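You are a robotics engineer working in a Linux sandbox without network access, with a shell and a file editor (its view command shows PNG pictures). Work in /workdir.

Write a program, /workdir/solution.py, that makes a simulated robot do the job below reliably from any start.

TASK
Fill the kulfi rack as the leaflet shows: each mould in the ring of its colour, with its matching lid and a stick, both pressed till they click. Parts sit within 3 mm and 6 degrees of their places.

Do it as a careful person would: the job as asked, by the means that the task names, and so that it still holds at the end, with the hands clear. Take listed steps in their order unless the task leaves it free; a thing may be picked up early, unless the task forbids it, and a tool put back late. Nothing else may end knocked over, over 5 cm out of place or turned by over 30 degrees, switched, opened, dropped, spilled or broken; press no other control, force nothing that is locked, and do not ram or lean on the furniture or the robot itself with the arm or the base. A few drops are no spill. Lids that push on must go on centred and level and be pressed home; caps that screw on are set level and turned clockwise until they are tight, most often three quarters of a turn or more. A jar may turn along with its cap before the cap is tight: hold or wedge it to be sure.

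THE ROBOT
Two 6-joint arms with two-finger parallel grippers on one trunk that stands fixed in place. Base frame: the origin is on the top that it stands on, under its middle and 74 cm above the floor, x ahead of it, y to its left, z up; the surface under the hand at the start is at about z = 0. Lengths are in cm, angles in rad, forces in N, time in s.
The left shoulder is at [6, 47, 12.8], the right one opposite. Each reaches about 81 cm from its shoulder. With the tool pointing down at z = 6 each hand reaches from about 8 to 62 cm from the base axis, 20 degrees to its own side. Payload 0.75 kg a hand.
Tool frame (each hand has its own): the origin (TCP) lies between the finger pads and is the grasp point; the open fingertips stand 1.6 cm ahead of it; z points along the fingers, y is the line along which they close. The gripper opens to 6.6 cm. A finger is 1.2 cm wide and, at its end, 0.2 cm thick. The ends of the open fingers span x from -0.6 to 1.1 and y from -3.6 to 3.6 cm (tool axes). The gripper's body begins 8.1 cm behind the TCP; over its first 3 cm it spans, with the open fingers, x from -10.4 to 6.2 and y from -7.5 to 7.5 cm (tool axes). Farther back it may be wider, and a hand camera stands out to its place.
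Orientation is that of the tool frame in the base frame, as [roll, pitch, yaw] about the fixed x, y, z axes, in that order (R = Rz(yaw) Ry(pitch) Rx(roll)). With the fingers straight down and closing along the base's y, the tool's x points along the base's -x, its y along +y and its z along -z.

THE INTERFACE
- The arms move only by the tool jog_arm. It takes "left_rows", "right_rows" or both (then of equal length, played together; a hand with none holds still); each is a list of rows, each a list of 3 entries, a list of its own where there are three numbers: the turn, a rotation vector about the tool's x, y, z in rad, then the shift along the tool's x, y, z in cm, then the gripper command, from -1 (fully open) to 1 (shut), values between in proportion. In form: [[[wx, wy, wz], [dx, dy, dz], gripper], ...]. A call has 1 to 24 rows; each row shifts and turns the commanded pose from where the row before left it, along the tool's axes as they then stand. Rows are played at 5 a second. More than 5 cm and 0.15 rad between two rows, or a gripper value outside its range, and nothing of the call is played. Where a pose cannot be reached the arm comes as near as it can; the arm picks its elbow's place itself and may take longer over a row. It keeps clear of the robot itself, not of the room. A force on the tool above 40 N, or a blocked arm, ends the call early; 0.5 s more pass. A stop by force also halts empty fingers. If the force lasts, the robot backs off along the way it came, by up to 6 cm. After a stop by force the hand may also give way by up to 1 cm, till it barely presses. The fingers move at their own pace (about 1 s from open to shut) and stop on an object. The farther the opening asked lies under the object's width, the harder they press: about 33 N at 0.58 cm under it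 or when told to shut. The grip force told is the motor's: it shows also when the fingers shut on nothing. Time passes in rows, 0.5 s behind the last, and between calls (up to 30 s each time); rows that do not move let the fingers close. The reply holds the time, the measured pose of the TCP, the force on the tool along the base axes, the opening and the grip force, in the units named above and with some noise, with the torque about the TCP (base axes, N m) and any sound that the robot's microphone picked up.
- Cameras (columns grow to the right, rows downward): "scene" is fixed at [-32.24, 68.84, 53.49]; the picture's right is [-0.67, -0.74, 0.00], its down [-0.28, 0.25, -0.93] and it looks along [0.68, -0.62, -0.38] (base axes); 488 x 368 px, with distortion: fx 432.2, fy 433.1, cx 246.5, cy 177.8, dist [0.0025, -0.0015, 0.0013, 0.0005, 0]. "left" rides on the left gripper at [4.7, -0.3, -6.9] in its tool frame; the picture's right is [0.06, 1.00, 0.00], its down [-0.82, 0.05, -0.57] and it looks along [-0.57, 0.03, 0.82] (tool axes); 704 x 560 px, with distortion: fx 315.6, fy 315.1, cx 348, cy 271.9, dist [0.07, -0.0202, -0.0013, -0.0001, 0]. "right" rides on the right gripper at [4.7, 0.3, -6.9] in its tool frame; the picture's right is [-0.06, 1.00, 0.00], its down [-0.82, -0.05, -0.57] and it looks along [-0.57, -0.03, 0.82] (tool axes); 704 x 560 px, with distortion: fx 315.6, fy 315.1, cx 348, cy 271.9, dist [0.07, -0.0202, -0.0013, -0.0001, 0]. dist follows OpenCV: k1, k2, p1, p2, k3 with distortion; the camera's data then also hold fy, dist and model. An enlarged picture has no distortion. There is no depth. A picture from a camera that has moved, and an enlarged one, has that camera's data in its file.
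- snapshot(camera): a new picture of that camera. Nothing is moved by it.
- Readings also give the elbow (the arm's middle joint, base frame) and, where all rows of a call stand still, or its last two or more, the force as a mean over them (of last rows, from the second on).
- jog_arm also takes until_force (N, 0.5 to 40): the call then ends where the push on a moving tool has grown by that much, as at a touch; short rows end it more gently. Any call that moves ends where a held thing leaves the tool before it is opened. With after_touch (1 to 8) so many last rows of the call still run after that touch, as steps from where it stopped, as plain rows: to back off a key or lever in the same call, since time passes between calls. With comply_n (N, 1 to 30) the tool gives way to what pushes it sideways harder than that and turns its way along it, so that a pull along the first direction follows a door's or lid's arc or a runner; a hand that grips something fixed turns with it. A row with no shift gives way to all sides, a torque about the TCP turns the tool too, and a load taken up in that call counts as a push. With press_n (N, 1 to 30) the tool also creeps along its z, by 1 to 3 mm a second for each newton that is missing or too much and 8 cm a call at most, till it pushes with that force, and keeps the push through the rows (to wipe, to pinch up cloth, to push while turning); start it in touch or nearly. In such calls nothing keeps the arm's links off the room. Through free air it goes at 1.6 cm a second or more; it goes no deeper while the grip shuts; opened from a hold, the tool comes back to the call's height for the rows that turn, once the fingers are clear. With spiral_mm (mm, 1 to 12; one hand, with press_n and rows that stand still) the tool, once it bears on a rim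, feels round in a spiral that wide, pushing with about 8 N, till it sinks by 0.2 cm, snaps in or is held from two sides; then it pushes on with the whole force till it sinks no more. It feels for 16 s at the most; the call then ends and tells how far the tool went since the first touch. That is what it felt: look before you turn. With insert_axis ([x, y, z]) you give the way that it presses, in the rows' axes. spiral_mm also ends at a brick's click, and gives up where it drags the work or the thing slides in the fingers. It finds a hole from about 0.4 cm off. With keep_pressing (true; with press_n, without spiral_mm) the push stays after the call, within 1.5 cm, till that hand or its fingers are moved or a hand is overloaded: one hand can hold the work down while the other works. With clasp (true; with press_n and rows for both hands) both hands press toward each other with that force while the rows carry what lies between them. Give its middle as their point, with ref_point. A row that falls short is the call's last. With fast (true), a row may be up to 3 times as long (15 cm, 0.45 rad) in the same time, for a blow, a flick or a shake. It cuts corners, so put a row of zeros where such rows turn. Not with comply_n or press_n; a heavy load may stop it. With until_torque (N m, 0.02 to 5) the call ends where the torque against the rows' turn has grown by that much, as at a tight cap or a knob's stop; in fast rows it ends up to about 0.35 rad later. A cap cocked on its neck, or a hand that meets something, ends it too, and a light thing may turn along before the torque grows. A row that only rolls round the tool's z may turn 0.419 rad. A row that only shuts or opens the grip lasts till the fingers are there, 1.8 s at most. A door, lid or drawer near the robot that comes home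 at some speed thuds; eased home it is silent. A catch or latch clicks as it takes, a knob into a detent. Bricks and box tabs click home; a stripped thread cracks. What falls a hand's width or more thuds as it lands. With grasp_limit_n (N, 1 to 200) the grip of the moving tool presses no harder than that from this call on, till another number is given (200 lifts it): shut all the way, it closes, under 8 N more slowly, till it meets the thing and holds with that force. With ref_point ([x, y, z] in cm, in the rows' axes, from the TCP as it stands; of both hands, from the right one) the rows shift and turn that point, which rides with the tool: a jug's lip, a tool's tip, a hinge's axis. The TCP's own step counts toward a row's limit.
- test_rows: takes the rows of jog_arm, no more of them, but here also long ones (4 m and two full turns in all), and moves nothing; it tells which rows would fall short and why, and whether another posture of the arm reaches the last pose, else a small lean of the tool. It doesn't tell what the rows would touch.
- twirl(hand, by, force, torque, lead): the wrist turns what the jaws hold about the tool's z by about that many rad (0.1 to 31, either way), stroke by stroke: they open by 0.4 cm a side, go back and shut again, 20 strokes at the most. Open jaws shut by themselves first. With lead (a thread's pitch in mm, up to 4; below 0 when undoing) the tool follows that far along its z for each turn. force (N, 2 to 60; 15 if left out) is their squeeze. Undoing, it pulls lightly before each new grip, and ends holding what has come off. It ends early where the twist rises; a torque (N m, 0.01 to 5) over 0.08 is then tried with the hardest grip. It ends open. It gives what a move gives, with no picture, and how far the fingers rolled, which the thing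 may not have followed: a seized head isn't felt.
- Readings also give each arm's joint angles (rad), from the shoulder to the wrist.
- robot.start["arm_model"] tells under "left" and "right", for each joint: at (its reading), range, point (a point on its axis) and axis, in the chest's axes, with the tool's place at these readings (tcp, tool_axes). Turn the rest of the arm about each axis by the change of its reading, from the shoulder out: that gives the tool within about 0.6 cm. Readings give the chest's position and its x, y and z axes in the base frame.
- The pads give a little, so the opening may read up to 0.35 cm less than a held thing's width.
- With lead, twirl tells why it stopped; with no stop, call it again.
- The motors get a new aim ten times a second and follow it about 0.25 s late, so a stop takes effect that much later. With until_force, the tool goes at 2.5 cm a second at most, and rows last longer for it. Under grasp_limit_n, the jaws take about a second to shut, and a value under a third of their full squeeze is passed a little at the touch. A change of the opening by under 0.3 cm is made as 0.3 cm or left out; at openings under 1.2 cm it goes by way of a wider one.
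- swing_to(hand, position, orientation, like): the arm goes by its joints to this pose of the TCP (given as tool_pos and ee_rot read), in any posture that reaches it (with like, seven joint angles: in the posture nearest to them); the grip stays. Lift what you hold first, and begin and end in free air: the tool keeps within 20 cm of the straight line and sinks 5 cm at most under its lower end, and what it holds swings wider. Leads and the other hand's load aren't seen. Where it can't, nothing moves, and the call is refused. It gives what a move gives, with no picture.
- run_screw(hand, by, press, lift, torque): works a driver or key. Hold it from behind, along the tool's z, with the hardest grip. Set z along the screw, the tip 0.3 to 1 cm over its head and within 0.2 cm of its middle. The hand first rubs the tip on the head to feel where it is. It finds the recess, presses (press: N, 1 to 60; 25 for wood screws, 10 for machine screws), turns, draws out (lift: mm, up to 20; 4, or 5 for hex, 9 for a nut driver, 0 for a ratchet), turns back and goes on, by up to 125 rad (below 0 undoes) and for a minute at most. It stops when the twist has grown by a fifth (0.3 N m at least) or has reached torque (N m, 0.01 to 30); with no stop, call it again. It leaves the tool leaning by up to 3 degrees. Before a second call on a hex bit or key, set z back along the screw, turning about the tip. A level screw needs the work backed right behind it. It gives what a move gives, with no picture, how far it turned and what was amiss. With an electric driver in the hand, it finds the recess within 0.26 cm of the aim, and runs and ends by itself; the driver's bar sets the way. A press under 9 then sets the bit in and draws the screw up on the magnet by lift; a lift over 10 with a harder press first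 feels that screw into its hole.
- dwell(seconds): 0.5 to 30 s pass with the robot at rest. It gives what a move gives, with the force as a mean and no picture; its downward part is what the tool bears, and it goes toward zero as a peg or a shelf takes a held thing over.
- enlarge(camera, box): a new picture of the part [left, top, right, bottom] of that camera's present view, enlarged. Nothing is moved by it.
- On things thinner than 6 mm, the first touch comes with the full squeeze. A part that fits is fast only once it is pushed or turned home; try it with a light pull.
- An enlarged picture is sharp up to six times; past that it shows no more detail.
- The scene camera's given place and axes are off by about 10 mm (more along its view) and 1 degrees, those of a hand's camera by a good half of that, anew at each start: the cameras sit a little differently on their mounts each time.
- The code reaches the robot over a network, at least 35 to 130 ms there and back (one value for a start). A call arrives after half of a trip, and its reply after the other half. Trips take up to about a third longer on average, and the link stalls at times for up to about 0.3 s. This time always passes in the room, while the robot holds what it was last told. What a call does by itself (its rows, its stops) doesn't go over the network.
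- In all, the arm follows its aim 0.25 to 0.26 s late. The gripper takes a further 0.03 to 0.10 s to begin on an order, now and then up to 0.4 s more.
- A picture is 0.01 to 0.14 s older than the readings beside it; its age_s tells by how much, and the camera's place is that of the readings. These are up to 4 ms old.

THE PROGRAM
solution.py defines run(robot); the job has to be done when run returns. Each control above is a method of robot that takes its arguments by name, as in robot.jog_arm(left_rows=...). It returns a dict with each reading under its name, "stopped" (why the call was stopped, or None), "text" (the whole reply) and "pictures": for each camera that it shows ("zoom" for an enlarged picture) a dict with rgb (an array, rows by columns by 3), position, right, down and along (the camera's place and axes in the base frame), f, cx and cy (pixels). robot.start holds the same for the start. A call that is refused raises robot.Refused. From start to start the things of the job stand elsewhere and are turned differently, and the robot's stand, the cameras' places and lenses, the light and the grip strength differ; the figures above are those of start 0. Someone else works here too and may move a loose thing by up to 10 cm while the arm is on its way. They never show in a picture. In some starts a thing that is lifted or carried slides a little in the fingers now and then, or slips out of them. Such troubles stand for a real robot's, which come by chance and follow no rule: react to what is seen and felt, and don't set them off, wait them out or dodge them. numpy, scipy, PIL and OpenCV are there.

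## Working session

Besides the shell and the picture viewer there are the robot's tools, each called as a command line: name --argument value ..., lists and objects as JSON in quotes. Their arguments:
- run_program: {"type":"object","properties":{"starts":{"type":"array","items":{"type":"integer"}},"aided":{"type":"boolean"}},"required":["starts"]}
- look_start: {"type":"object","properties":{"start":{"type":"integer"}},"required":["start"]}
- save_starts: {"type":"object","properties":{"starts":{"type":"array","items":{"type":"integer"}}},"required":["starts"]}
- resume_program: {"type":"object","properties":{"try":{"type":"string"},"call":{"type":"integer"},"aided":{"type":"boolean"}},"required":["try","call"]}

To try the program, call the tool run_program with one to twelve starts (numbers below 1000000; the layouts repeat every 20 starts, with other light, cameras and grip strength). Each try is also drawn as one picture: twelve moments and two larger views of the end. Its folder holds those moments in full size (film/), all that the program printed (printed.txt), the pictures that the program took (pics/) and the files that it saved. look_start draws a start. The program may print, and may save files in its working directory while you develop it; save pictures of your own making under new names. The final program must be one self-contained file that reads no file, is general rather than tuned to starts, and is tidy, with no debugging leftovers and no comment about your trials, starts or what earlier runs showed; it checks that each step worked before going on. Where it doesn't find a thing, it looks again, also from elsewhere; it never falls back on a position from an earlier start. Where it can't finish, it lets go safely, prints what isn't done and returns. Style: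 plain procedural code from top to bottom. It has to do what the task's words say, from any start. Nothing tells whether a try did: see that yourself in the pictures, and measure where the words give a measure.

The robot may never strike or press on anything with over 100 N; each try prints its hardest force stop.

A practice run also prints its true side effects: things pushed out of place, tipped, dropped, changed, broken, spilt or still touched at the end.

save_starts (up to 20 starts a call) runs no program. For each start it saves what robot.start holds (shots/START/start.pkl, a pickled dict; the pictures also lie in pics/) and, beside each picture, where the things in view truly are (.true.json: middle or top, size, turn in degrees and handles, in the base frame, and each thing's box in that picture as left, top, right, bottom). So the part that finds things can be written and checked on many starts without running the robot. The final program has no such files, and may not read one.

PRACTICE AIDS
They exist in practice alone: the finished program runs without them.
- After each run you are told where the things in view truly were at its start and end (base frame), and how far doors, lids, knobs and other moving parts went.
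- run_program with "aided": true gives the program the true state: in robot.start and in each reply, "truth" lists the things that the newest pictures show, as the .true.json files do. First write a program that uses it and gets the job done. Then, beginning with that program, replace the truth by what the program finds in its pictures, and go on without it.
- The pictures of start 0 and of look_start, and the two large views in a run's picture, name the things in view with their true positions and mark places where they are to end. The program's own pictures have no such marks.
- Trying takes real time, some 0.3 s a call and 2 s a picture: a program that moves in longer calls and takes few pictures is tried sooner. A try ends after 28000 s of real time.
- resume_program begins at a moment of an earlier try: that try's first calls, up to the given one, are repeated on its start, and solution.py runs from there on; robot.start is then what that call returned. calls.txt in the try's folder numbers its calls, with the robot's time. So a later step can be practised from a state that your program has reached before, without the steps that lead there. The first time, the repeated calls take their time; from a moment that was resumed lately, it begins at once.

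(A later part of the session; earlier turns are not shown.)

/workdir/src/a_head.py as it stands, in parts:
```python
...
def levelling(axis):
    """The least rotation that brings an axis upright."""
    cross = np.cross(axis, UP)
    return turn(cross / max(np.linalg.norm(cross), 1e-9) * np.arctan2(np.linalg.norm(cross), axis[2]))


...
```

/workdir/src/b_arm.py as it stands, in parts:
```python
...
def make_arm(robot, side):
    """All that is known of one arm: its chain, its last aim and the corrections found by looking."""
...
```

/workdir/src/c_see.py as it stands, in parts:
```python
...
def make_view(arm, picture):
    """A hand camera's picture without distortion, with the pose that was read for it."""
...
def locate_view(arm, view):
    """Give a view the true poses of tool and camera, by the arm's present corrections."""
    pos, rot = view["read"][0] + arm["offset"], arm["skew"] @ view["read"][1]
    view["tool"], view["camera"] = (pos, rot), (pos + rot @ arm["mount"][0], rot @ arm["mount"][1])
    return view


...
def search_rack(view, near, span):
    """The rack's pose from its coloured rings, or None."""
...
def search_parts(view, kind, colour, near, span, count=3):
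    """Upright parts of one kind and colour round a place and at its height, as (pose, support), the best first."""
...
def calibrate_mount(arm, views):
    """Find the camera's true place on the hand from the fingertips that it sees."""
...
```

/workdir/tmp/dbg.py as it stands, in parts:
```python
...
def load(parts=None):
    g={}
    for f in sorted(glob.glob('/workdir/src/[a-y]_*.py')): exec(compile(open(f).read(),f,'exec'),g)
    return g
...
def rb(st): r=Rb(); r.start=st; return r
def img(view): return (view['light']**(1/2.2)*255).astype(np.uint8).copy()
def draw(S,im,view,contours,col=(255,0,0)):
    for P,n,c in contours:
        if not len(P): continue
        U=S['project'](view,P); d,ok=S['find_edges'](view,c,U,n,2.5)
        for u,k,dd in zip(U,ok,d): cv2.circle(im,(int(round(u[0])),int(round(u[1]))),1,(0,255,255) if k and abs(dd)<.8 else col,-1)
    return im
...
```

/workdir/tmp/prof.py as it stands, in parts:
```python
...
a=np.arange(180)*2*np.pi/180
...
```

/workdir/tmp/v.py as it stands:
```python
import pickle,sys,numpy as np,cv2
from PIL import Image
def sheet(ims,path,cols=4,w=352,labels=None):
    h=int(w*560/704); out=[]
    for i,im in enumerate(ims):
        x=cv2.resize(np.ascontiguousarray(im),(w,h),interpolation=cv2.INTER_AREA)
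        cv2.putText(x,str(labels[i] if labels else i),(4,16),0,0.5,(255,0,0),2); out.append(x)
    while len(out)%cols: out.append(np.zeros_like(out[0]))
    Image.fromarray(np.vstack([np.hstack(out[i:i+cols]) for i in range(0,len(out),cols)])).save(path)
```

```bash
cd /workdir; cat src/c_see.py; cat tmp/dbg.py; cat tmp/t1.py
```

```text
# ---------------------------------------------------------------- pictures

def camera_pose(picture):
    axes = np.array([picture["right"], picture["down"], picture["along"]], float).T
    return np.array(picture["position"], float), turn(turn_vector(axes))


def make_view(arm, picture):
    """A hand camera's picture without distortion, with the pose that was read for it."""
    lens = np.array([[picture["f"], 0, picture["cx"]], [0, picture.get("fy", picture["f"]), picture["cy"]], [0, 0, 1]])
    rgb = picture["rgb"].astype(np.float32) / 255
    if picture.get("dist") is not None:
        maps = cv2.initUndistortRectifyMap(lens, np.array(picture["dist"], float), None, lens, rgb.shape[1::-1], cv2.CV_32FC1)
        rgb = np.clip(cv2.remap(rgb, *maps, cv2.INTER_CUBIC), 0, 1)
    pos, rot = camera_pose(picture)
    rot = rot @ arm["mount_given"][1].T
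    view = {"lens": lens, "light": rgb ** 2.2, "hsv": cv2.cvtColor(cv2.GaussianBlur(rgb, (0, 0), 0.8), cv2.COLOR_RGB2HSV),
            "read": (pos - rot @ arm["mount_given"][0], rot), "width": arm["width"], "maps": {}}
    return locate_view(arm, view)


def locate_view(arm, view):
    """Give a view the true poses of tool and camera, by the arm's present corrections."""
    pos, rot = view["read"][0] + arm["offset"], arm["skew"] @ view["read"][1]
    view["tool"], view["camera"] = (pos, rot), (pos + rot @ arm["mount"][0], rot @ arm["mount"][1])
    return view


def look(arm):
    return make_view(arm, arm["robot"].snapshot(camera=arm["side"])["pictures"][arm["side"]])


def likeness(view, colour):
    """How much each pixel looks like a colour, a white stick or a dark finger."""
    if colour not in view["maps"]:
        hue, saturation, value = view["hsv"].transpose(2, 0, 1)
        if colour == "dark":
            like = np.clip(1.2 - 1.6 * value, 0, 1)
        elif colour == "white":
            like = np.clip(1 - 1.6 * saturation, 0, 1) * np.clip(value / 0.3 - 0.5, 0, 1)
        else:
            middle, tolerance = HUES[colour]
            off = np.abs((hue - middle + 180) % 360 - 180)
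            like = np.clip((tolerance - off) / 8 + 0.5, 0, 1) * saturation * np.clip(value / 0.12 - 0.5, 0, 1)
        view["maps"][colour] = like.astype(np.float32)
    return view["maps"][colour]


def project(view, points):
    local = (points - view["camera"][0]) @ view["camera"][1]
    return local[..., :2] / np.maximum(local[..., 2:], 0.5) * view["lens"].diagonal()[:2] + view["lens"][:2, 2]


def sample(image, pixels):
    return cv2.remap(image, pixels.astype(np.float32), None, cv2.INTER_LINEAR)


def in_picture(view, pixels, margin=6):
    return ((pixels > margin) & (pixels < np.array(view["hsv"].shape[1::-1]) - margin)).all(-1)


def rim_contour(view, points, colour, outward=1):
    """A closed curve as (points, normals in the picture, colour); the normals lead out of the colour."""
    pixels = project(view, points)
    along = np.roll(pixels, -1, 0) - np.roll(pixels, 1, 0)
    normals = unit(along[:, ::-1] * [1, -1] + 1e-9)
    return points, normals * outward * np.sign(((pixels - pixels.mean(0)) * normals).sum()), colour


def hull_contour(view, pose, section, colour, count=96):
    """The outline of a convex turned body."""
    points = np.vstack([circle(*level, 64) for level in section]) @ pose[1].T + pose[0]
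    pixels = project(view, points)
    order = cv2.convexHull(pixels.astype(np.float32), returnPoints=False)[:, 0]
    order = np.r_[order, order[0]]
    length = np.r_[0, np.cumsum(np.linalg.norm(np.diff(pixels[order], axis=0), axis=1))]
    spots = np.linspace(0, length[-1], count, endpoint=False)
    return rim_contour(view, np.transpose([np.interp(spots, length, column) for column in points[order].T]), colour)


def trimmed(view, contour, other, inside):
    """The part of a contour that the picture shows inside, or outside, another one."""
    polygon = project(view, other[0]).astype(np.float32)
    depth = np.array([cv2.pointPolygonTest(polygon, (float(u), float(v)), True) for u, v in project(view, contour[0])])
    keep = depth > 0 if inside else depth < -2
    return contour[0][keep], contour[1][keep], contour[2]


def finger_contours(view, pose, colour):
    contours = []
    for side in (-1, 1):
        mirror = np.array([1, side, 1])
        front, back = (np.array([x, view["width"] / 2, FINGERTIP[2]]) for x in (0.874, -0.13))
        for start, way, first, last, outward in ((front, back - front, 0.2, 0.8, 1), (back, [-0.338, 0.088, -1], 0.2, 2.5, 1),
                                                 (front + [0, 0.18, 0], [0.194, 0.457, -1], 0.15, 1.5, -1)):
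            points = (start + np.linspace(first, last, 12)[:, None] * way) * mirror @ pose[1].T + pose[0]
            along = np.gradient(project(view, points), axis=0)
            contours.append((points, unit(along[:, ::-1] * [-1, 1]) * outward * side, colour))
    return contours


def rack_contours(view, pose, colour=None):
    return [rim_contour(view, (circle(0, radius) + [*spot, 0]) @ pose[1].T + pose[0], name, outward)
            for name, spot in RINGS.items() for radius, outward in ((RING_OUTER, 1), (RING_INNER, -1))]


def mould_contours(view, pose, colour):
    lip, filling = (rim_contour(view, circle(height, 2.09) @ pose[1].T + pose[0], colour, -1) for height in (0, -0.6))
    return [hull_contour(view, pose, MOULD, colour), trimmed(view, lip, filling, True), trimmed(view, filling, lip, True)]


def lid_contours(view, pose, colour):
    return [hull_contour(view, pose, LID, colour)]


def stick_contours(view, pose, colour):
    flange, handle = hull_contour(view, pose, FLANGE, colour, 40), hull_contour(view, pose, HANDLE, colour, 64)
    return [trimmed(view, flange, handle, False), trimmed(view, handle, flange, False)]


def find_edges(view, colour, pixels, normals, reach):
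    """How far along each normal the colour ends, to a fraction of a pixel, and where such an edge was found."""
    offsets = np.arange(-reach - 5, reach + 5.1, 0.5)
    lines = pixels[:, None] + offsets[None, :, None] * normals[:, None]
    like, light = sample(likeness(view, colour), lines), sample(view["light"], lines)
    drop = cv2.filter2D(like, -1, np.array([[1, 1, 1, 1, 0.5, 0, -0.5, -1, -1, -1, -1]]) / 4.5)
    index = (drop * (np.abs(offsets) <= reach) * (1 - 0.3 * np.abs(offsets) / reach)).argmax(1)
    rows = np.arange(len(pixels))
    found = (drop[rows, index] > 0.13) & (np.abs(offsets[index]) < reach) & in_picture(view, lines[rows, index])
    shift = np.zeros(len(pixels))
    for _ in range(2):
        index = np.clip(index + np.round(2 * shift).astype(int), 7, len(offsets) - 8)
        strip = light[rows[:, None], index[:, None] + np.arange(-7, 8)]
        beyond = strip[:, -3:].mean(1, keepdims=True)
        contrast = strip[:, :3].mean(1, keepdims=True) - beyond
        share = ((strip[:, 2:-2] - beyond) * contrast).sum(2) / ((contrast ** 2).sum(2) + 1e-9)
        shift = (np.clip(share, -0.1, 1.1).sum(1) - 5.5) / 2
    return offsets[index] + shift, found


def fit(view, contours_of, pose, colour, spread, reaches=(12, 6, 3, 2.5)):
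    """Move a pose till its contours lie on the picture's edges.

    spread tells how far the pose may be off, in x, y, z and about them. Returns the pose and the
    number of contour points that lie on an edge, as a share of all points.
    """
    state, prior = np.zeros(6), np.diag(1 / np.square(spread))
    pos, rot = pose
    for reach in reaches:
        points, normals, edges, total = [np.zeros((0, 3))], [np.zeros((0, 2))], [np.zeros((0, 2))], 0
        for curve, across, name in contours_of(view, (pos, rot), colour):
            if len(curve):
                pixels = project(view, curve)
                distance, found = find_edges(view, name, pixels, across, reach)
                total += len(curve)
                points.append(curve[found])
                normals.append(across[found])
                edges.append((pixels + distance[:, None] * across)[found])
        points, normals, edges = (np.vstack(points) - pos) @ rot, np.vstack(normals), np.vstack(edges)
        for scale in np.geomspace(reach / 2, max(0.4, reach / 8), 5):
            levers = points @ rot.T
            miss = ((edges - project(view, pos + levers)) * normals).sum(1)
            slope = np.stack([((project(view, pos + levers + 0.01 * axis) - project(view, pos + levers)) * normals).sum(1)
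                              for axis in EYE], 1) * 100
            slope = np.hstack([slope, np.cross(levers, slope)])
            weighted = slope.T / (1 + (miss / scale) ** 2) ** 2
            state += np.linalg.solve(weighted @ slope + prior, weighted @ miss - prior @ state)
            pos, rot = pose[0] + state[:3], turn(state[3:]) @ pose[1]
    return (pos, rot), np.count_nonzero(np.abs(miss) < 0.8) / max(total, 1)


def ring_scores(view, colour, centres, coloured, plain):
    """For each centre, how much more colour lies at the coloured radii round it than at the plain ones."""
    like = cv2.GaussianBlur(likeness(view, colour), (0, 0), 0.7)
    pixels = {radius: project(view, centres[:, None] + circle(0, radius, 16)) for radius in coloured + plain}
    band = np.max([sample(like, pixels[radius]) for radius in coloured], 0)
    steps = [((band - sample(like, pixels[radius])) * in_picture(view, pixels[radius], 1)).mean(1) for radius in plain]
    return np.min(steps, 0)


def grid_round(centre, span, step):
    offsets = np.arange(-span, span + step / 2, step)
    x, y = np.meshgrid(offsets, offsets, indexing="ij")
    return centre + np.c_[x.ravel(), y.ravel(), np.zeros(x.size)]


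def best_spots(scores, centres, count, apart):
    spots, scores = [], scores.copy()
    while len(spots) < count and scores.max() > 0.06:
        spots.append(centres[scores.argmax()])
        scores[np.linalg.norm(centres - spots[-1], axis=1) < apart] = 0
    return spots


def search_rack(view, near, span):
    """The rack's pose from its coloured rings, or None."""
    step, reach = 0.4, span + 9
    centres = grid_round(np.array([near[0], near[1], RACK_TOP]), reach, step)
    size = int(np.sqrt(len(centres)))
    maps = {name: ring_scores(view, name, centres, (2.5,), (3.4,)).reshape(size, size).astype(np.float32) for name in RINGS}
    maps = {name: cv2.dilate(scores, np.ones((3, 3))) + scores for name, scores in maps.items()}
    best = (0, None)
    for heading in np.radians(np.arange(0, 360, 3)):
        rot = turn(UP * heading)
        total = sum(np.roll(maps[name], -np.round((rot @ [*spot, 0])[:2] / step).astype(int), (0, 1)) for name, spot in RINGS.items())
        if total.max() > best[0]:
            best = (total.max(), (centres[total.argmax()], rot))
    if best[1] is None:
        return None
    pose, support = fit(view, rack_contours, best[1], None, [2, 2, 1.5, 0.1, 0.1, 0.1], (12, 10, 6, 3, 2.5))
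    return pose if support > 0.3 and lean_of(pose[1]) < 0.2 and abs(pose[0][2] - RACK_TOP) < 3.5 else None


PATTERNS = {"mould": (mould_contours, 0.0, (2.0, 2.2, 2.4), (1.4, 2.9)), "lid": (lid_contours, 1.3, (2.1,), (3.2,)),
            "stick": (stick_contours, 0.3, (0.6,), (1.3,))}


def search_parts(view, kind, colour, near, span, count=3):
    """Upright parts of one kind and colour round a place and at its height, as (pose, support), the best first."""
    contours_of, height, coloured, plain = PATTERNS[kind]
    centres = grid_round(near + UP * height, span, 0.3)
    found = []
    for spot in best_spots(ring_scores(view, colour, centres, coloured, plain), centres, count, 2.0):
        pose, support = fit(view, contours_of, (spot - UP * height, EYE), colour, [1, 1, 0.5, 0.01, 0.01, 1e-4])
        if support > 0.4 and abs(pose[0][2] - near[2]) < 1.5:
            found.append((pose, support))
    return sorted(found, key=lambda item: -item[1])


def calibrate_mount(arm, views):
    """Find the camera's true place on the hand from the fingertips that it sees."""
    shifts = np.stack(np.meshgrid(*[np.arange(-1.6, 1.61, 0.16)] * 3), -1).reshape(-1, 1, 3)
    mounts = []
    for view in views:
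        pos, rot = locate_view(arm, view)["tool"]
        contours = finger_contours(view, (pos, rot), "dark")
        points, normals = (np.vstack([contour[part] for contour in contours]) for part in (0, 1))
        pixels, dark = project(view, points + shifts), cv2.GaussianBlur(likeness(view, "dark"), (0, 0), 2)
        shift = shifts[(sample(dark, pixels - 4 * normals) - sample(dark, pixels + 4 * normals)).mean(1).argmax(), 0]
        (pos, rot), support = fit(view, finger_contours, (pos + shift, rot), "dark", [1, 1, 1, 0.01, 0.01, 0.01], (8, 4, 2.5))
        if support > 0.6:
            mounts.append(np.r_[rot.T @ (view["camera"][0] - pos), turn_vector(rot.T @ view["camera"][1] @ arm["mount"][1].T)])
    if mounts:
        middle = np.median(mounts, 0)
        arm["mount"] = (middle[:3], turn(middle[3:]) @ arm["mount"][1])
    return bool(mounts)

import pickle,sys,glob,os,time,json
import numpy as np,cv2
from PIL import Image
np.set_printoptions(linewidth=200,suppress=True,precision=2)
def load(parts=None):
    g={}
    for f in sorted(glob.glob('/workdir/src/[a-y]_*.py')): exec(compile(open(f).read(),f,'exec'),g)
    return g
class Rb: pass
def rb(st): r=Rb(); r.start=st; return r
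def img(view): return (view['light']**(1/2.2)*255).astype(np.uint8).copy()
def draw(S,im,view,contours,col=(255,0,0)):
    for P,n,c in contours:
        if not len(P): continue
        U=S['project'](view,P); d,ok=S['find_edges'](view,c,U,n,2.5)
        for u,k,dd in zip(U,ok,d): cv2.circle(im,(int(round(u[0])),int(round(u[1]))),1,(0,255,255) if k and abs(dd)<.8 else col,-1)
    return im
from v import sheet
import sys; sys.path.insert(0,'tmp')
from dbg import *
S=load(); globals().update(S)
ims=[]
for run in ('005_start1','005_start12'):
    st,log=pickle.load(open(f'runs/{run}/log.pkl','rb'))
    for h,idx in (('left',[14,15,16,2,4,6]),('right',[0,30,31,35,36])):
        arm=make_arm(rb(st),h); m0=arm['mount']
        for i in idx:
            arm['mount']=m0; arm['width']=log[i]['r'][h+'_gripper_width']; v=make_view(arm,log[i]['pic']); t=time.time()
            ok=calibrate_mount(arm,[v]); t1=time.time()
            r=search_rack(locate_view(arm,v),[33,5],16)
            print(h,i,ok,arm['mount'][0],np.degrees(turn_vector(arm['mount'][1]@m0[1].T)),round(t1-t,2),None if r is None else (r[0],np.degrees(turn_vector(r[1]))),round(time.time()-t1,2))
```

```bash
cd /workdir; cat solution.py; cat tmp/v.py; ls runs/007_start8 runs/006_start1 shots/1 shots/1/pics; cat shots/1/pics/*scene.true.json | head -c 3000
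```

```text
import numpy as np, pickle
from scipy.spatial.transform import Rotation as Ro
np.set_printoptions(linewidth=200,suppress=True)
I=[0,1,3,4,5,6]
def mk(st,h):
    m=st['arm_model'][h]; c=np.array(st['chest position'])
    ax=np.array(m['axis'])[I]; ax/=np.linalg.norm(ax,axis=1)[:,None]
    return dict(at=np.array(m['at'])[I],pt=np.array(m['point'])[I]+c,ax=ax,p=np.array(m['tcp'])+c,R=Ro.from_matrix(np.array(m['tool_axes']).T).as_matrix())
def fk(m,q):
    R=np.eye(3);t=np.zeros(3);A=[];P=[]
    for a,p,d in zip(m['ax'],m['pt'],q-m['at']):
        A.append(R@a);P.append(R@p+t); Q=Ro.from_rotvec(a*d).as_matrix(); t=t+R@(p-Q@p); R=R@Q
    p=R@m['p']+t; A=np.array(A)
    return p,R@m['R'],np.vstack([np.cross(A,p-np.array(P)).T,A.T])
def ik(m,p,R,q):
    for i in range(30):
        p0,R0,J=fk(m,q); e=np.r_[p-p0,Ro.from_matrix(R@R0.T).as_rotvec()]
        if np.abs(e).max()<1e-5: break
        q=q+np.linalg.solve(J,e)
    return q
def pose(r,h): return np.array(r[h+'_tool_pos']), Ro.from_euler('xyz',r[h+'_ee_rot']).as_matrix()
DOWN=np.diag([-1.,1,-1])
def att(az,tilt,roll=0):
    return Ro.from_euler('z',az).as_matrix()@Ro.from_euler('y',-tilt).as_matrix()@DOWN@Ro.from_euler('z',roll).as_matrix()
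def run(robot):
    r=robot.start; D=np.radians
    cmd={}; log=[]; M={h:mk(r,h) for h in ('left','right')}
    def go(h,p,R,g=-1,tag='',**k):
        p=np.array(p,float); p0,R0=cmd[h]
        w=Ro.from_matrix(R0.T@R).as_rotvec()
        n=int(max(1,np.ceil(np.linalg.norm(p-p0)/3),np.ceil(np.linalg.norm(w)/0.13)))
        rows=[];Rc=R0
        for i in range(n):
            rows.append([list(w/n),list(Rc.T@(p-p0)/n),g]); Rc=Rc@Ro.from_rotvec(w/n).as_matrix()
        r=robot.jog_arm(**{h+'_rows':rows},**k)
        cmd[h]=(p,R); log.append(dict(h=h,p=p,R=R,r=r,tag=tag)); return r
    for h,p,R in (('left',[22,12,14],att(D(-60),0)),('right',[22,16,14],att(D(75),D(40)))):
        if h=='right': go('left',[25,45,25],att(0,0)); 
        r=robot.swing_to(hand=h,position=p,orientation=list(Ro.from_matrix(R).as_euler('xyz')))
        print(r['text'][-300:])
        cmd[h]=(np.array(p,float),R); log.append(dict(h=h,p=cmd[h][0],R=R,r=r,tag='swing'))
        q0=ik(M[h],np.array(p,float),R,np.array(r[h+'_joint angles'])[I])
        for d in [0.01,0.02,0.03,0.04,0.03,0.02,0.01,0,-0.01,-0.02,-0.01,0,0.005,0.01,0.015,0.02,0.02,0.02]:
            go(h,*fk(M[h],q0+d*np.array([1,1,-1,1,1,1]))[:2],tag='hyst')
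        go(h,p,R,1)
        for z in (6,3,2,1.5,1,0.5,0,-0.5,-1,0,1,2,3):
            r=go(h,[p[0],p[1],z],R,1,tag='press')
            if r['stopped']: print(r['text']); break
            r=robot.dwell(seconds=0.5); log[-1]['r']=r
        go(h,p,R)
    pickle.dump((robot.start,log),open('log.pkl','wb'))
import pickle,sys,numpy as np,cv2
from PIL import Image
def sheet(ims,path,cols=4,w=352,labels=None):
    h=int(w*560/704); out=[]
    for i,im in enumerate(ims):
        x=cv2.resize(np.ascontiguousarray(im),(w,h),interpolation=cv2.INTER_AREA)
        cv2.putText(x,str(labels[i] if labels else i),(4,16),0,0.5,(255,0,0),2); out.append(x)
    while len(out)%cols: out.append(np.zeros_like(out[0]))
    Image.fromarray(np.vstack([np.hstack(out[i:i+cols]) for i in range(0,len(out),cols)])).save(path)
runs/006_start1:
calls.txt
film
film.png
log.pkl
pics
printed.txt
solution.py

runs/007_start8:
calls.txt
film
film.png
log.pkl
pics
printed.txt
solution.py

shots/1:
pics
start.pkl

shots/1/pics:
000_left.json
000_left.png
000_left.true.json
000_right.json
000_right.png
000_right.true.json
000_scene.json
000_scene.png
000_scene.true.json
{"time_s": 0.0, "things": [{"name": "kulfi rack", "centre": [38.3, 6.9, 2.8], "size": [22.6, 13.6, 5.6], "yaw": -17.0, "tilt": 0, "foot_top_z": [0.0, 5.6], "box": [208, 205, 342, 261]}, {"name": "pink kulfi mould", "centre": [25.3, 30.7, 5.3], "size": [4.5, 4.5, 9.7], "yaw": -91.0, "tilt": 0, "foot_top_z": [0.4, 10.1], "box": [173, 165, 183, 214]}, {"name": "yellow kulfi mould", "centre": [38.6, 40.9, 5.3], "size": [4.5, 4.5, 9.7], "yaw": -91.0, "tilt": 0, "foot_top_z": [0.4, 10.1], "box": [208, 152, 227, 195]}, {"name": "green kulfi mould", "centre": [42.3, 30.3, 5.3], "size": [4.5, 4.5, 9.7], "yaw": -91.0, "tilt": 0, "foot_top_z": [0.4, 10.1],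 "box": [237, 161, 258, 206]}, {"name": "orange kulfi mould", "centre": [33.8, 30.5, 5.3], "size": [4.5, 4.5, 9.7], "yaw": -91.0, "tilt": 0, "foot_top_z": [0.4, 10.1], "box": [200, 163, 221, 210]}, {"name": "blue kulfi mould", "centre": [29.6, 41.1, 5.3], "size": [4.5, 4.5, 9.7], "yaw": -91.0, "tilt": 0, "foot_top_z": [0.4, 10.1], "box": [175, 155, 190, 198]}, {"name": "pink mould lid", "centre": [38.8, -16.2, 1.2], "size": [5.2, 5.2, 1.6], "yaw": -94.0, "tilt": 0, "foot_top_z": [0.4, 2.0], "box": [320, 286, 352, 295]}, {"name": "kulfi stick", "centre": [24.3, -22.2, 4.9], "size": [1.7, 1.7, 8.8], "yaw": -94.0, "tilt": 0, "foot_top_z": [0.5, 9.3], "box": [251, 276, 265, 314]}, {"name": "yellow mould lid", "centre": [25.9, -9.0, 1.2], "size": [5.2, 5.2, 1.6], "yaw": -94.0, "tilt": 0, "foot_top_z": [0.4, 2.0], "box": [216, 278, 252, 303]}, {"name": "kulfi stick", "centre": [29.1, -22.5, 4.9], "size": [1.7, 1.7, 8.8], "yaw": -94.0, "tilt": 0, "foot_top_z": [0.5, 9.3], "box": [289, 271, 303, 309]}, {"name": "green mould lid", "centre": [29.8, -15.6, 1.2], "size": [5.2, 5.2, 1.6], "yaw": -94.0, "tilt": 0, "foot_top_z": [0.4, 2.0], "box": [264, 295, 292, 302]}, {"name": "kulfi stick", "centre": [33.9, -22.8, 4.9], "size": [1.7, 1.7, 8.8], "yaw": -94.0, "tilt": 0, "foot_top_z": [0.5, 9.3], "box": [326, 267, 340, 304]}, {"name": "orange mould lid", "centre": [43.5, -10.0, 1.2], "size": [5.2, 5.2, 1.6], "yaw": -94.0, "tilt": 0, "foot_top_z": [0.4, 2.0], "box": [328, 265, 362, 287]}, {"name": "kulfi stick", "centre": [38.6, -23.1, 4.9], "size": [1.7, 1.7, 8.8], "yaw": -94.0, "tilt": 0, "foot_top_z": [0.5, 9.3], "box": [361, 262, 375, 299]}, {"name": "blue mould lid", "centre": [34.7, -9.5, 1.2], "size": [5.2, 5.2, 1.6], "yaw": -94.0, "tilt": 0, "foot_top_z": [0.4, 2.0], "box": [274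, 272, 309, 295]}, {"name": "kulfi stick", "centre": [43.4, -23.4, 4.9], "size": [1.7, 1.7, 8.8], "yaw": -94.0, "tilt": 0, "foot_top_z": [0.5, 9.3], "box": [394, 258, 410, 294]}]}
```

View /workdir/start0/pics/000_scene.png

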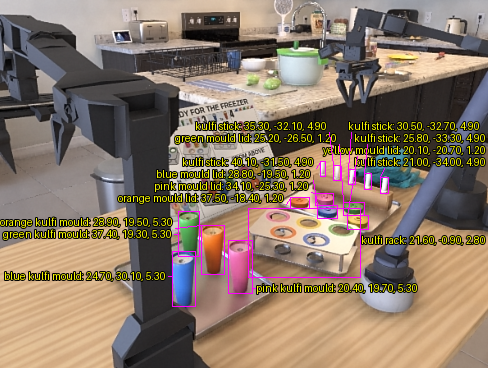

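```bash
cd /workdir; ls runs/005_start1/pics | head -8; head -5 runs/005_start1/calls.txt; cat > tmp/t2.py <<'E'
import sys; sys.path.insert(0,'tmp')
from dbg import *
st,log=pickle.load(open('runs/006_start1/log.pkl','rb'))
for i,l in enumerate(log[:6]): print(i,l.keys(), {k:(v.shape if k=='rgb' else v) for k,v in l['pic'].items()} if 'pic' in l else None)
ims=[l['pic']['rgb'] for l in log[3:5]]
Image.fromarray(np.hstack(ims)).save('tmp/a.png')
E
python3 tmp/t2.py; cat tmp/prof.py
```

```text
000_left.json
000_left.png
000_right.json
000_right.png
000_scene.json
000_scene.png
002_right.json
002_right.png
1 1.6 s jog_arm
2 1.6 s snapshot
3 3.2 s jog_arm
4 4.7 s dwell
5 5.5 s jog_arm
import sys; sys.path.insert(0,'tmp')
from vis import *
import pickle
from PIL import Image
log=pickle.load(open('runs/006_start1/log.pkl','rb'))
V=[prep(e) for e in log[:5]]
a=np.arange(180)*2*np.pi/180
def circ(z,r): return np.c_[r*np.cos(a),r*np.sin(a),z+0*a]
def pose(v,c,x):
    R=v['R'].T@Ro.from_rotvec([x[3],x[4],0]).as_matrix(); return R,v['R'].T@(np.array(c)+x[:3]-v['p'])
def P(v,c,x,z,r):
    R,t=pose(v,c,x); return proj(v['K'],circ(z,r)@R.T+t)
def dpoly(poly,pts):
    p=poly.astype(float); q=np.roll(p,-1,0); d=q-p
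    t=np.clip(((pts[:,None]-p)*d).sum(2)/((d*d).sum(1)+1e-12),0,1); D=np.linalg.norm(pts[:,None]-p-t[...,None]*d,axis=2).min(1)
    s=np.array([-cv2.pointPolygonTest(poly.astype(np.float32),(float(u),float(w)),False) for u,w in pts]); return D*s
def hull(v,c,x,pr):
    U=np.vstack([P(v,c,x,z,r) for z,r in pr]); return U[cv2.convexHull(U.astype(np.float32),returnPoints=False)[:,0]]
def cont(v,c,seed):
    m=(score(v,c)>0.5).astype(np.uint8); cs,hi=cv2.findContours(m,cv2.RETR_CCOMP,cv2.CHAIN_APPROX_NONE)
    i=max(range(len(cs)),key=lambda i:cv2.contourArea(cs[i])); o=cs[i][:,0].astype(float)
    ins=[cs[j] for j in range(len(cs)) if hi[0][j][3]==i]
    o=o[(o.min(1)>3)&(o[:,0]<700)&(o[:,1]<558)]
    return o[::12],(max(ins,key=len)[::12,0].astype(float) if ins else None)
C=[29.6,41.1,0.4]
obs=[cont(V[i],'blue',0) for i in range(3)]
obs[0]=(obs[0][0][obs[0][0][:,1]>25],None)
def res(y):
    r0,z1,rt,ri,zf,rf=y[:6]; out=[]
    for i in range(3):
        x=y[6+5*i:11+5*i]
        out.append(dpoly(hull(V[i],C,x,[(0,r0),(z1,2.25),(9.7,rt)]),obs[i][0])-0.5)
        if i: out.append(np.maximum(dpoly(P(V[i],C,x,9.7,ri),obs[i][1]),dpoly(P(V[i],C,x,zf,rf),obs[i][1]))+0.5)
        out.append(x[3:]*100)
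    return np.concatenate(out)
y=np.r_[1.35,8.7,2.23,2.08,9.1,2.08,np.zeros(15)]
for fs in (30,5,1): y=least_squares(res,y,loss='soft_l1',f_scale=fs,diff_step=1e-4,x_scale=0.1).x
print('mould',y.round(3),np.median(abs(res(y))))
ims=[(v['rgb']**0.8*255).astype(np.uint8).copy() for v in V]
def draw(i,U,col=(255,0,0)): 
    for u in U[::3]: cv2.circle(ims[i],tuple(int(round(k)) for k in u),1,col,-1)
for i in range(3):
    x=y[6+5*i:11+5*i]
    for z,r in [(0,y[0]),(y[1],2.25),(9.7,y[2]),(9.7,y[3]),(y[4],y[5]),(y[4],0.55)]: draw(i,P(V[i],C,x,z,r))
C=[25.9,-9,0.4]; o=cont(V[4],'yellow',0)[0]; o=o[o[:,1]>120]
def res(y): return np.r_[dpoly(hull(V[4],C,y[3:],[(0,2.6),(y[0],2.6),(y[0]+0.1,y[1])]),o)-0.5,y[6:]*50,(y[0]-1.2)*10]
y=np.r_[1.2,2.5,0,np.zeros(5)]
for fs in (30,5,1): y=least_squares(res,y,loss='soft_l1',f_scale=fs,diff_step=1e-4,x_scale=0.1).x
print('lid',y.round(3),np.median(abs(res(y))))
for z,r in [(0,2.6),(y[0],2.6),(y[0]+.1,y[1]),(1.3,.9),(1.6,.75),(1.6,.5)]: draw(4,P(V[4],C,y[3:],z,r))
Image.fromarray(np.vstack([np.hstack([ims[0],ims[2]]),np.hstack([ims[3],ims[4]])])).save('tmp/a.png')Traceback (most recent call last):
  File "/workdir/tmp/t2.py", line 3, in <module>
    st,log=pickle.load(open('runs/006_start1/log.pkl','rb'))
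    ^^^^^^
ValueError: too many values to unpack (expected 2)
```

View /workdir/tmp/a.png

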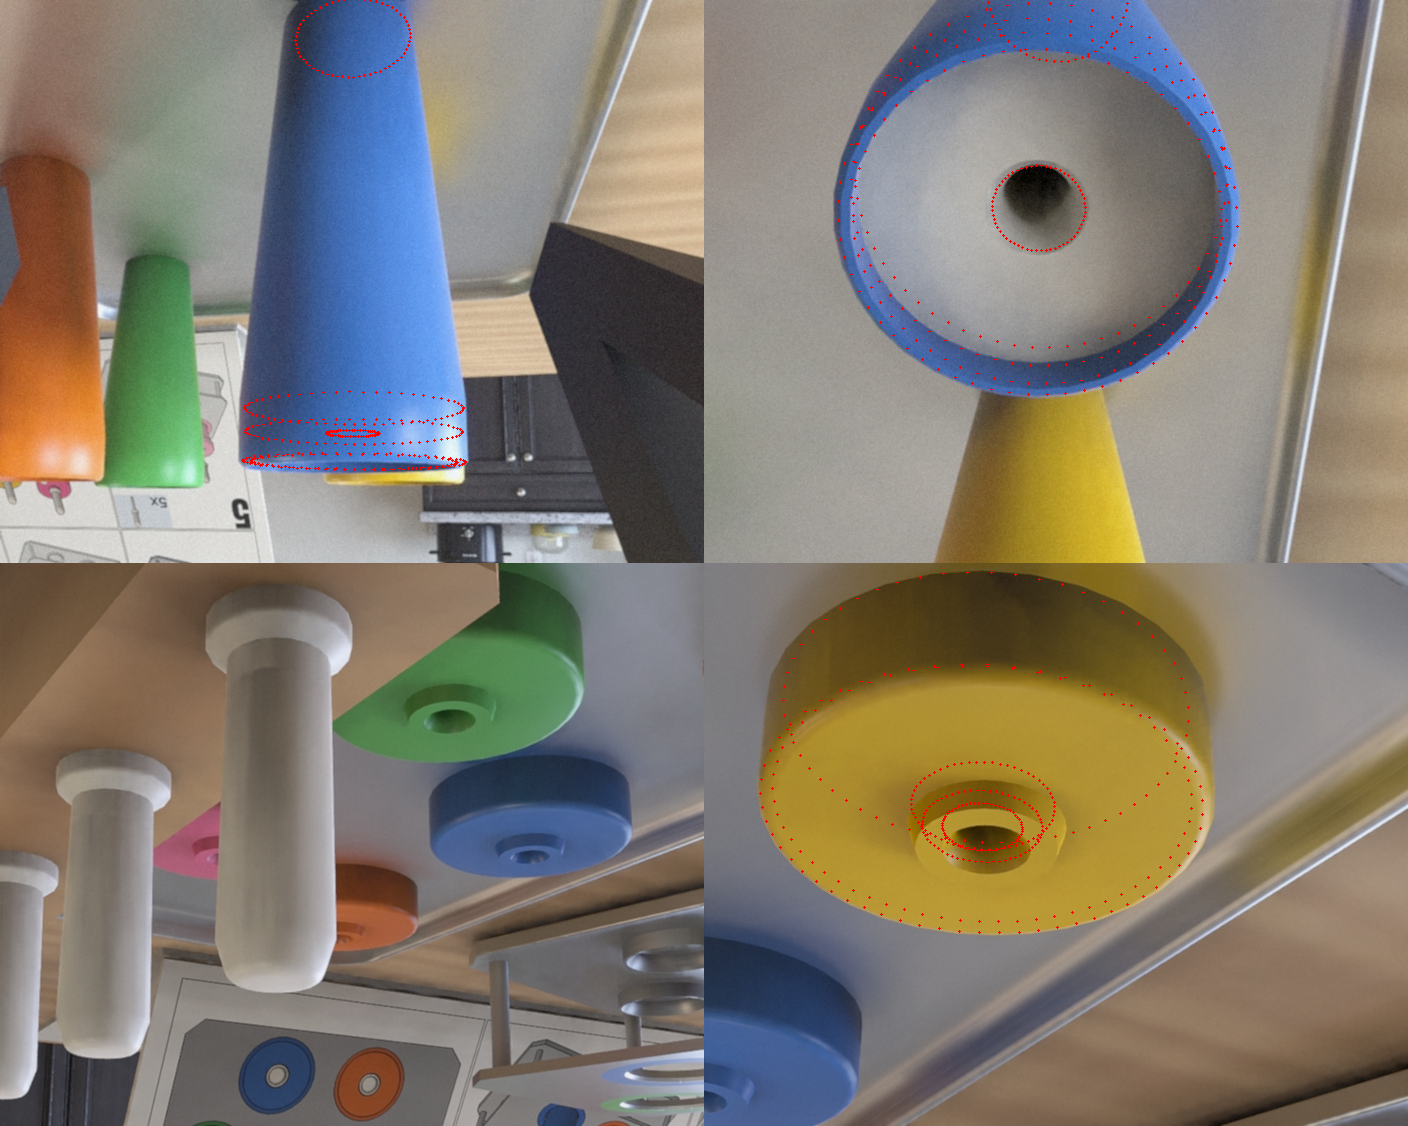

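```bash
cd /workdir; cat > tmp/t2.py <<'E'
import sys; sys.path.insert(0,'tmp')
from dbg import *
S=load(); globals().update(S)
ims=[];lab=[]
for run in ('005_start1','005_start12'):
    st,log=pickle.load(open(f'runs/{run}/log.pkl','rb'))
    n=run.split('start')[1]
    T={}
    for c in ('scene','left','right'):
        for t in json.load(open(f'shots/{n}/pics/000_{c}.true.json'))['things']: T[t['name']+str(t['centre'])]=t
    print([(t['name'][:12],t['centre'][:2]) for t in T.values()])
    for h,cal,idx in (('left',14,[24,26,28]),('right',35,[0,31,33])):
        arm=make_arm(rb(st),h)
        arm['width']=log[cal]['r'][h+'_gripper_width']; v=make_view(arm,log[cal]['pic']); calibrate_mount(arm,[v])
        r=search_rack(locate_view(arm,v),[33,5],16)
        arm['skew']=levelling(r[1][:,2]); r=search_rack(locate_view(arm,v),[33,5],16); arm['offset']=UP*(5.6-r[0][2])
        for i in idx:
            v=make_view(arm,log[i]['pic']); im=img(v); t=time.time()
            if h=='left': jobs=[('mould',c,np.array([32,33,10.1]),1) for c in HUES]
            else: jobs=[('lid',c,np.array([32,-15,0.4]),1) for c in HUES]+[('stick','white',np.array([32,-26,5.0]),8)]
            for kind,c,near,cnt in jobs:
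                for pose,sup in search_parts(v,kind,c,near,18,cnt):
                    print(i,kind,c,pose[0],round(sup,2)); draw(S,im,v,PATTERNS[kind][0](v,pose,c))
            print('time',time.time()-t); ims.append(im); lab.append(i)
sheet(ims,'tmp/a.png',cols=3,w=600,labels=lab)
E
python3 tmp/t2.py
```

```text
[('kulfi rack', [38.3, 6.9]), ('pink kulfi m', [25.3, 30.7]), ('yellow kulfi', [38.6, 40.9]), ('green kulfi ', [42.3, 30.3]), ('orange kulfi', [33.8, 30.5]), ('blue kulfi m', [29.6, 41.1]), ('pink mould l', [38.8, -16.2]), ('kulfi stick', [24.3, -22.2]), ('yellow mould', [25.9, -9.0]), ('kulfi stick', [29.1, -22.5]), ('green mould ', [29.8, -15.6]), ('kulfi stick', [33.9, -22.8]), ('orange mould', [43.5, -10.0]), ('kulfi stick', [38.6, -23.1]), ('blue mould l', [34.7, -9.5]), ('kulfi stick', [43.4, -23.4])]
24 mould yellow [38.13 40.91  9.65] 0.53
24 mould green [42.65 30.57  9.93] 0.67
24 mould orange [34.16 30.24 10.05] 0.82
time 0.3424210548400879
26 mould green [42.24 30.78  9.99] 0.7
26 mould orange [33.72 30.36 10.  ] 0.76
time 0.3282458782196045
28 mould green [42.31 30.62 10.05] 0.51
28 mould orange [33.77 30.4  10.11] 0.75
time 0.33663225173950195
0 lid pink [ 38.69 -16.8    0.52] 0.96
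0 lid yellow [26.13 -9.22  0.34] 0.7
0 lid green [ 29.77 -16.05   0.5 ] 0.89
0 lid orange [ 43.54 -10.79   0.53] 0.54
0 lid blue [34.91 -9.95  0.27] 0.45
0 stick white [ 24.2  -22.3    4.86] 1.0
0 stick white [ 28.99 -22.74   4.89] 0.91
0 stick white [ 33.87 -23.15   4.82] 0.87
0 stick white [ 38.69 -23.57   4.88] 0.75
time 0.25236058235168457
31 lid pink [ 38.51 -16.54   0.24] 0.69
31 lid green [ 29.59 -15.79  -0.3 ] 0.49
31 lid orange [ 43.44 -10.62   0.33] 0.94
31 lid blue [34.8  -9.66 -0.03] 0.81
31 stick white [ 33.38 -23.15   4.74] 0.58
time 0.24664592742919922
33 lid pink [ 38.96 -16.56   0.24] 0.78
33 lid yellow [26.41 -8.9   0.32] 0.65
33 lid green [ 30.07 -15.57   0.06] 0.56
33 lid orange [ 43.95 -10.59   0.24] 0.88
33 lid blue [35.16 -9.74  0.3 ] 0.88
33 stick white [ 38.84 -23.4    4.57] 0.48
time 0.2563633918762207
[('kulfi rack', [37.4, 10.8]), ('pink kulfi m', [24.5, 31.0]), ('yellow kulfi', [37.5, 41.5]), ('green kulfi ', [41.5, 31.0]), ('orange kulfi', [33.0, 31.0]), ('blue kulfi m', [28.5, 41.5]), ('pink mould l', [38.4, -16.2]), ('kulfi stick', [24.3, -23.1]), ('yellow mould', [25.1, -9.8]), ('kulfi stick', [29.1, -23.1]), ('green mould ', [29.4, -16.2]), ('kulfi stick', [33.9, -23.1]), ('orange mould', [42.7, -9.9]), ('kulfi stick', [38.7, -23.1]), ('blue mould l', [33.9, -9.8]), ('kulfi stick', [43.5, -23.2])]
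24 mould green [40.78 31.25  9.98] 0.58
24 mould orange [32.45 31.57 10.18] 0.79
time 0.3460867404937744
26 mould green [41.51 31.02 10.02] 0.66
26 mould orange [33.16 31.49 10.1 ] 0.67
time 0.339306116104126
28 mould green [42.44 30.96 10.51] 0.51
28 mould orange [33.73 31.21 10.55] 0.62
28 mould blue [29.58 41.85 10.56] 0.57
time 0.33922791481018066
0 lid pink [ 38.25 -16.13   0.47] 0.54
0 lid yellow [25.27 -9.33  0.29] 0.64
0 lid green [ 29.3  -15.91   0.4 ] 0.92
0 lid blue [34.02 -9.56  0.31] 0.49
0 stick white [ 24.08 -22.5    4.74] 1.0
0 stick white [ 38.6  -22.91   4.84] 0.78
time 0.2451951503753662
31 lid pink [ 38.23 -15.97  -0.34] 0.78
31 lid green [ 28.98 -15.63  -0.45] 0.58
31 lid orange [42.45 -9.65  0.26] 0.92
31 lid blue [33.82 -9.21 -0.24] 0.77
31 stick white [ 33.2  -22.7    4.68] 0.81
time 0.23633670806884766
33 lid pink [ 38.58 -16.11   0.48] 0.71
33 lid yellow [25.56 -9.25  0.46] 0.77
33 lid green [ 29.62 -15.71   0.29] 0.65
33 lid orange [43.13 -9.95  0.59] 0.83
33 lid blue [34.33 -9.58  0.53] 0.78
33 stick white [ 38.87 -22.92   4.89] 0.49
time 0.2502710819244385
```

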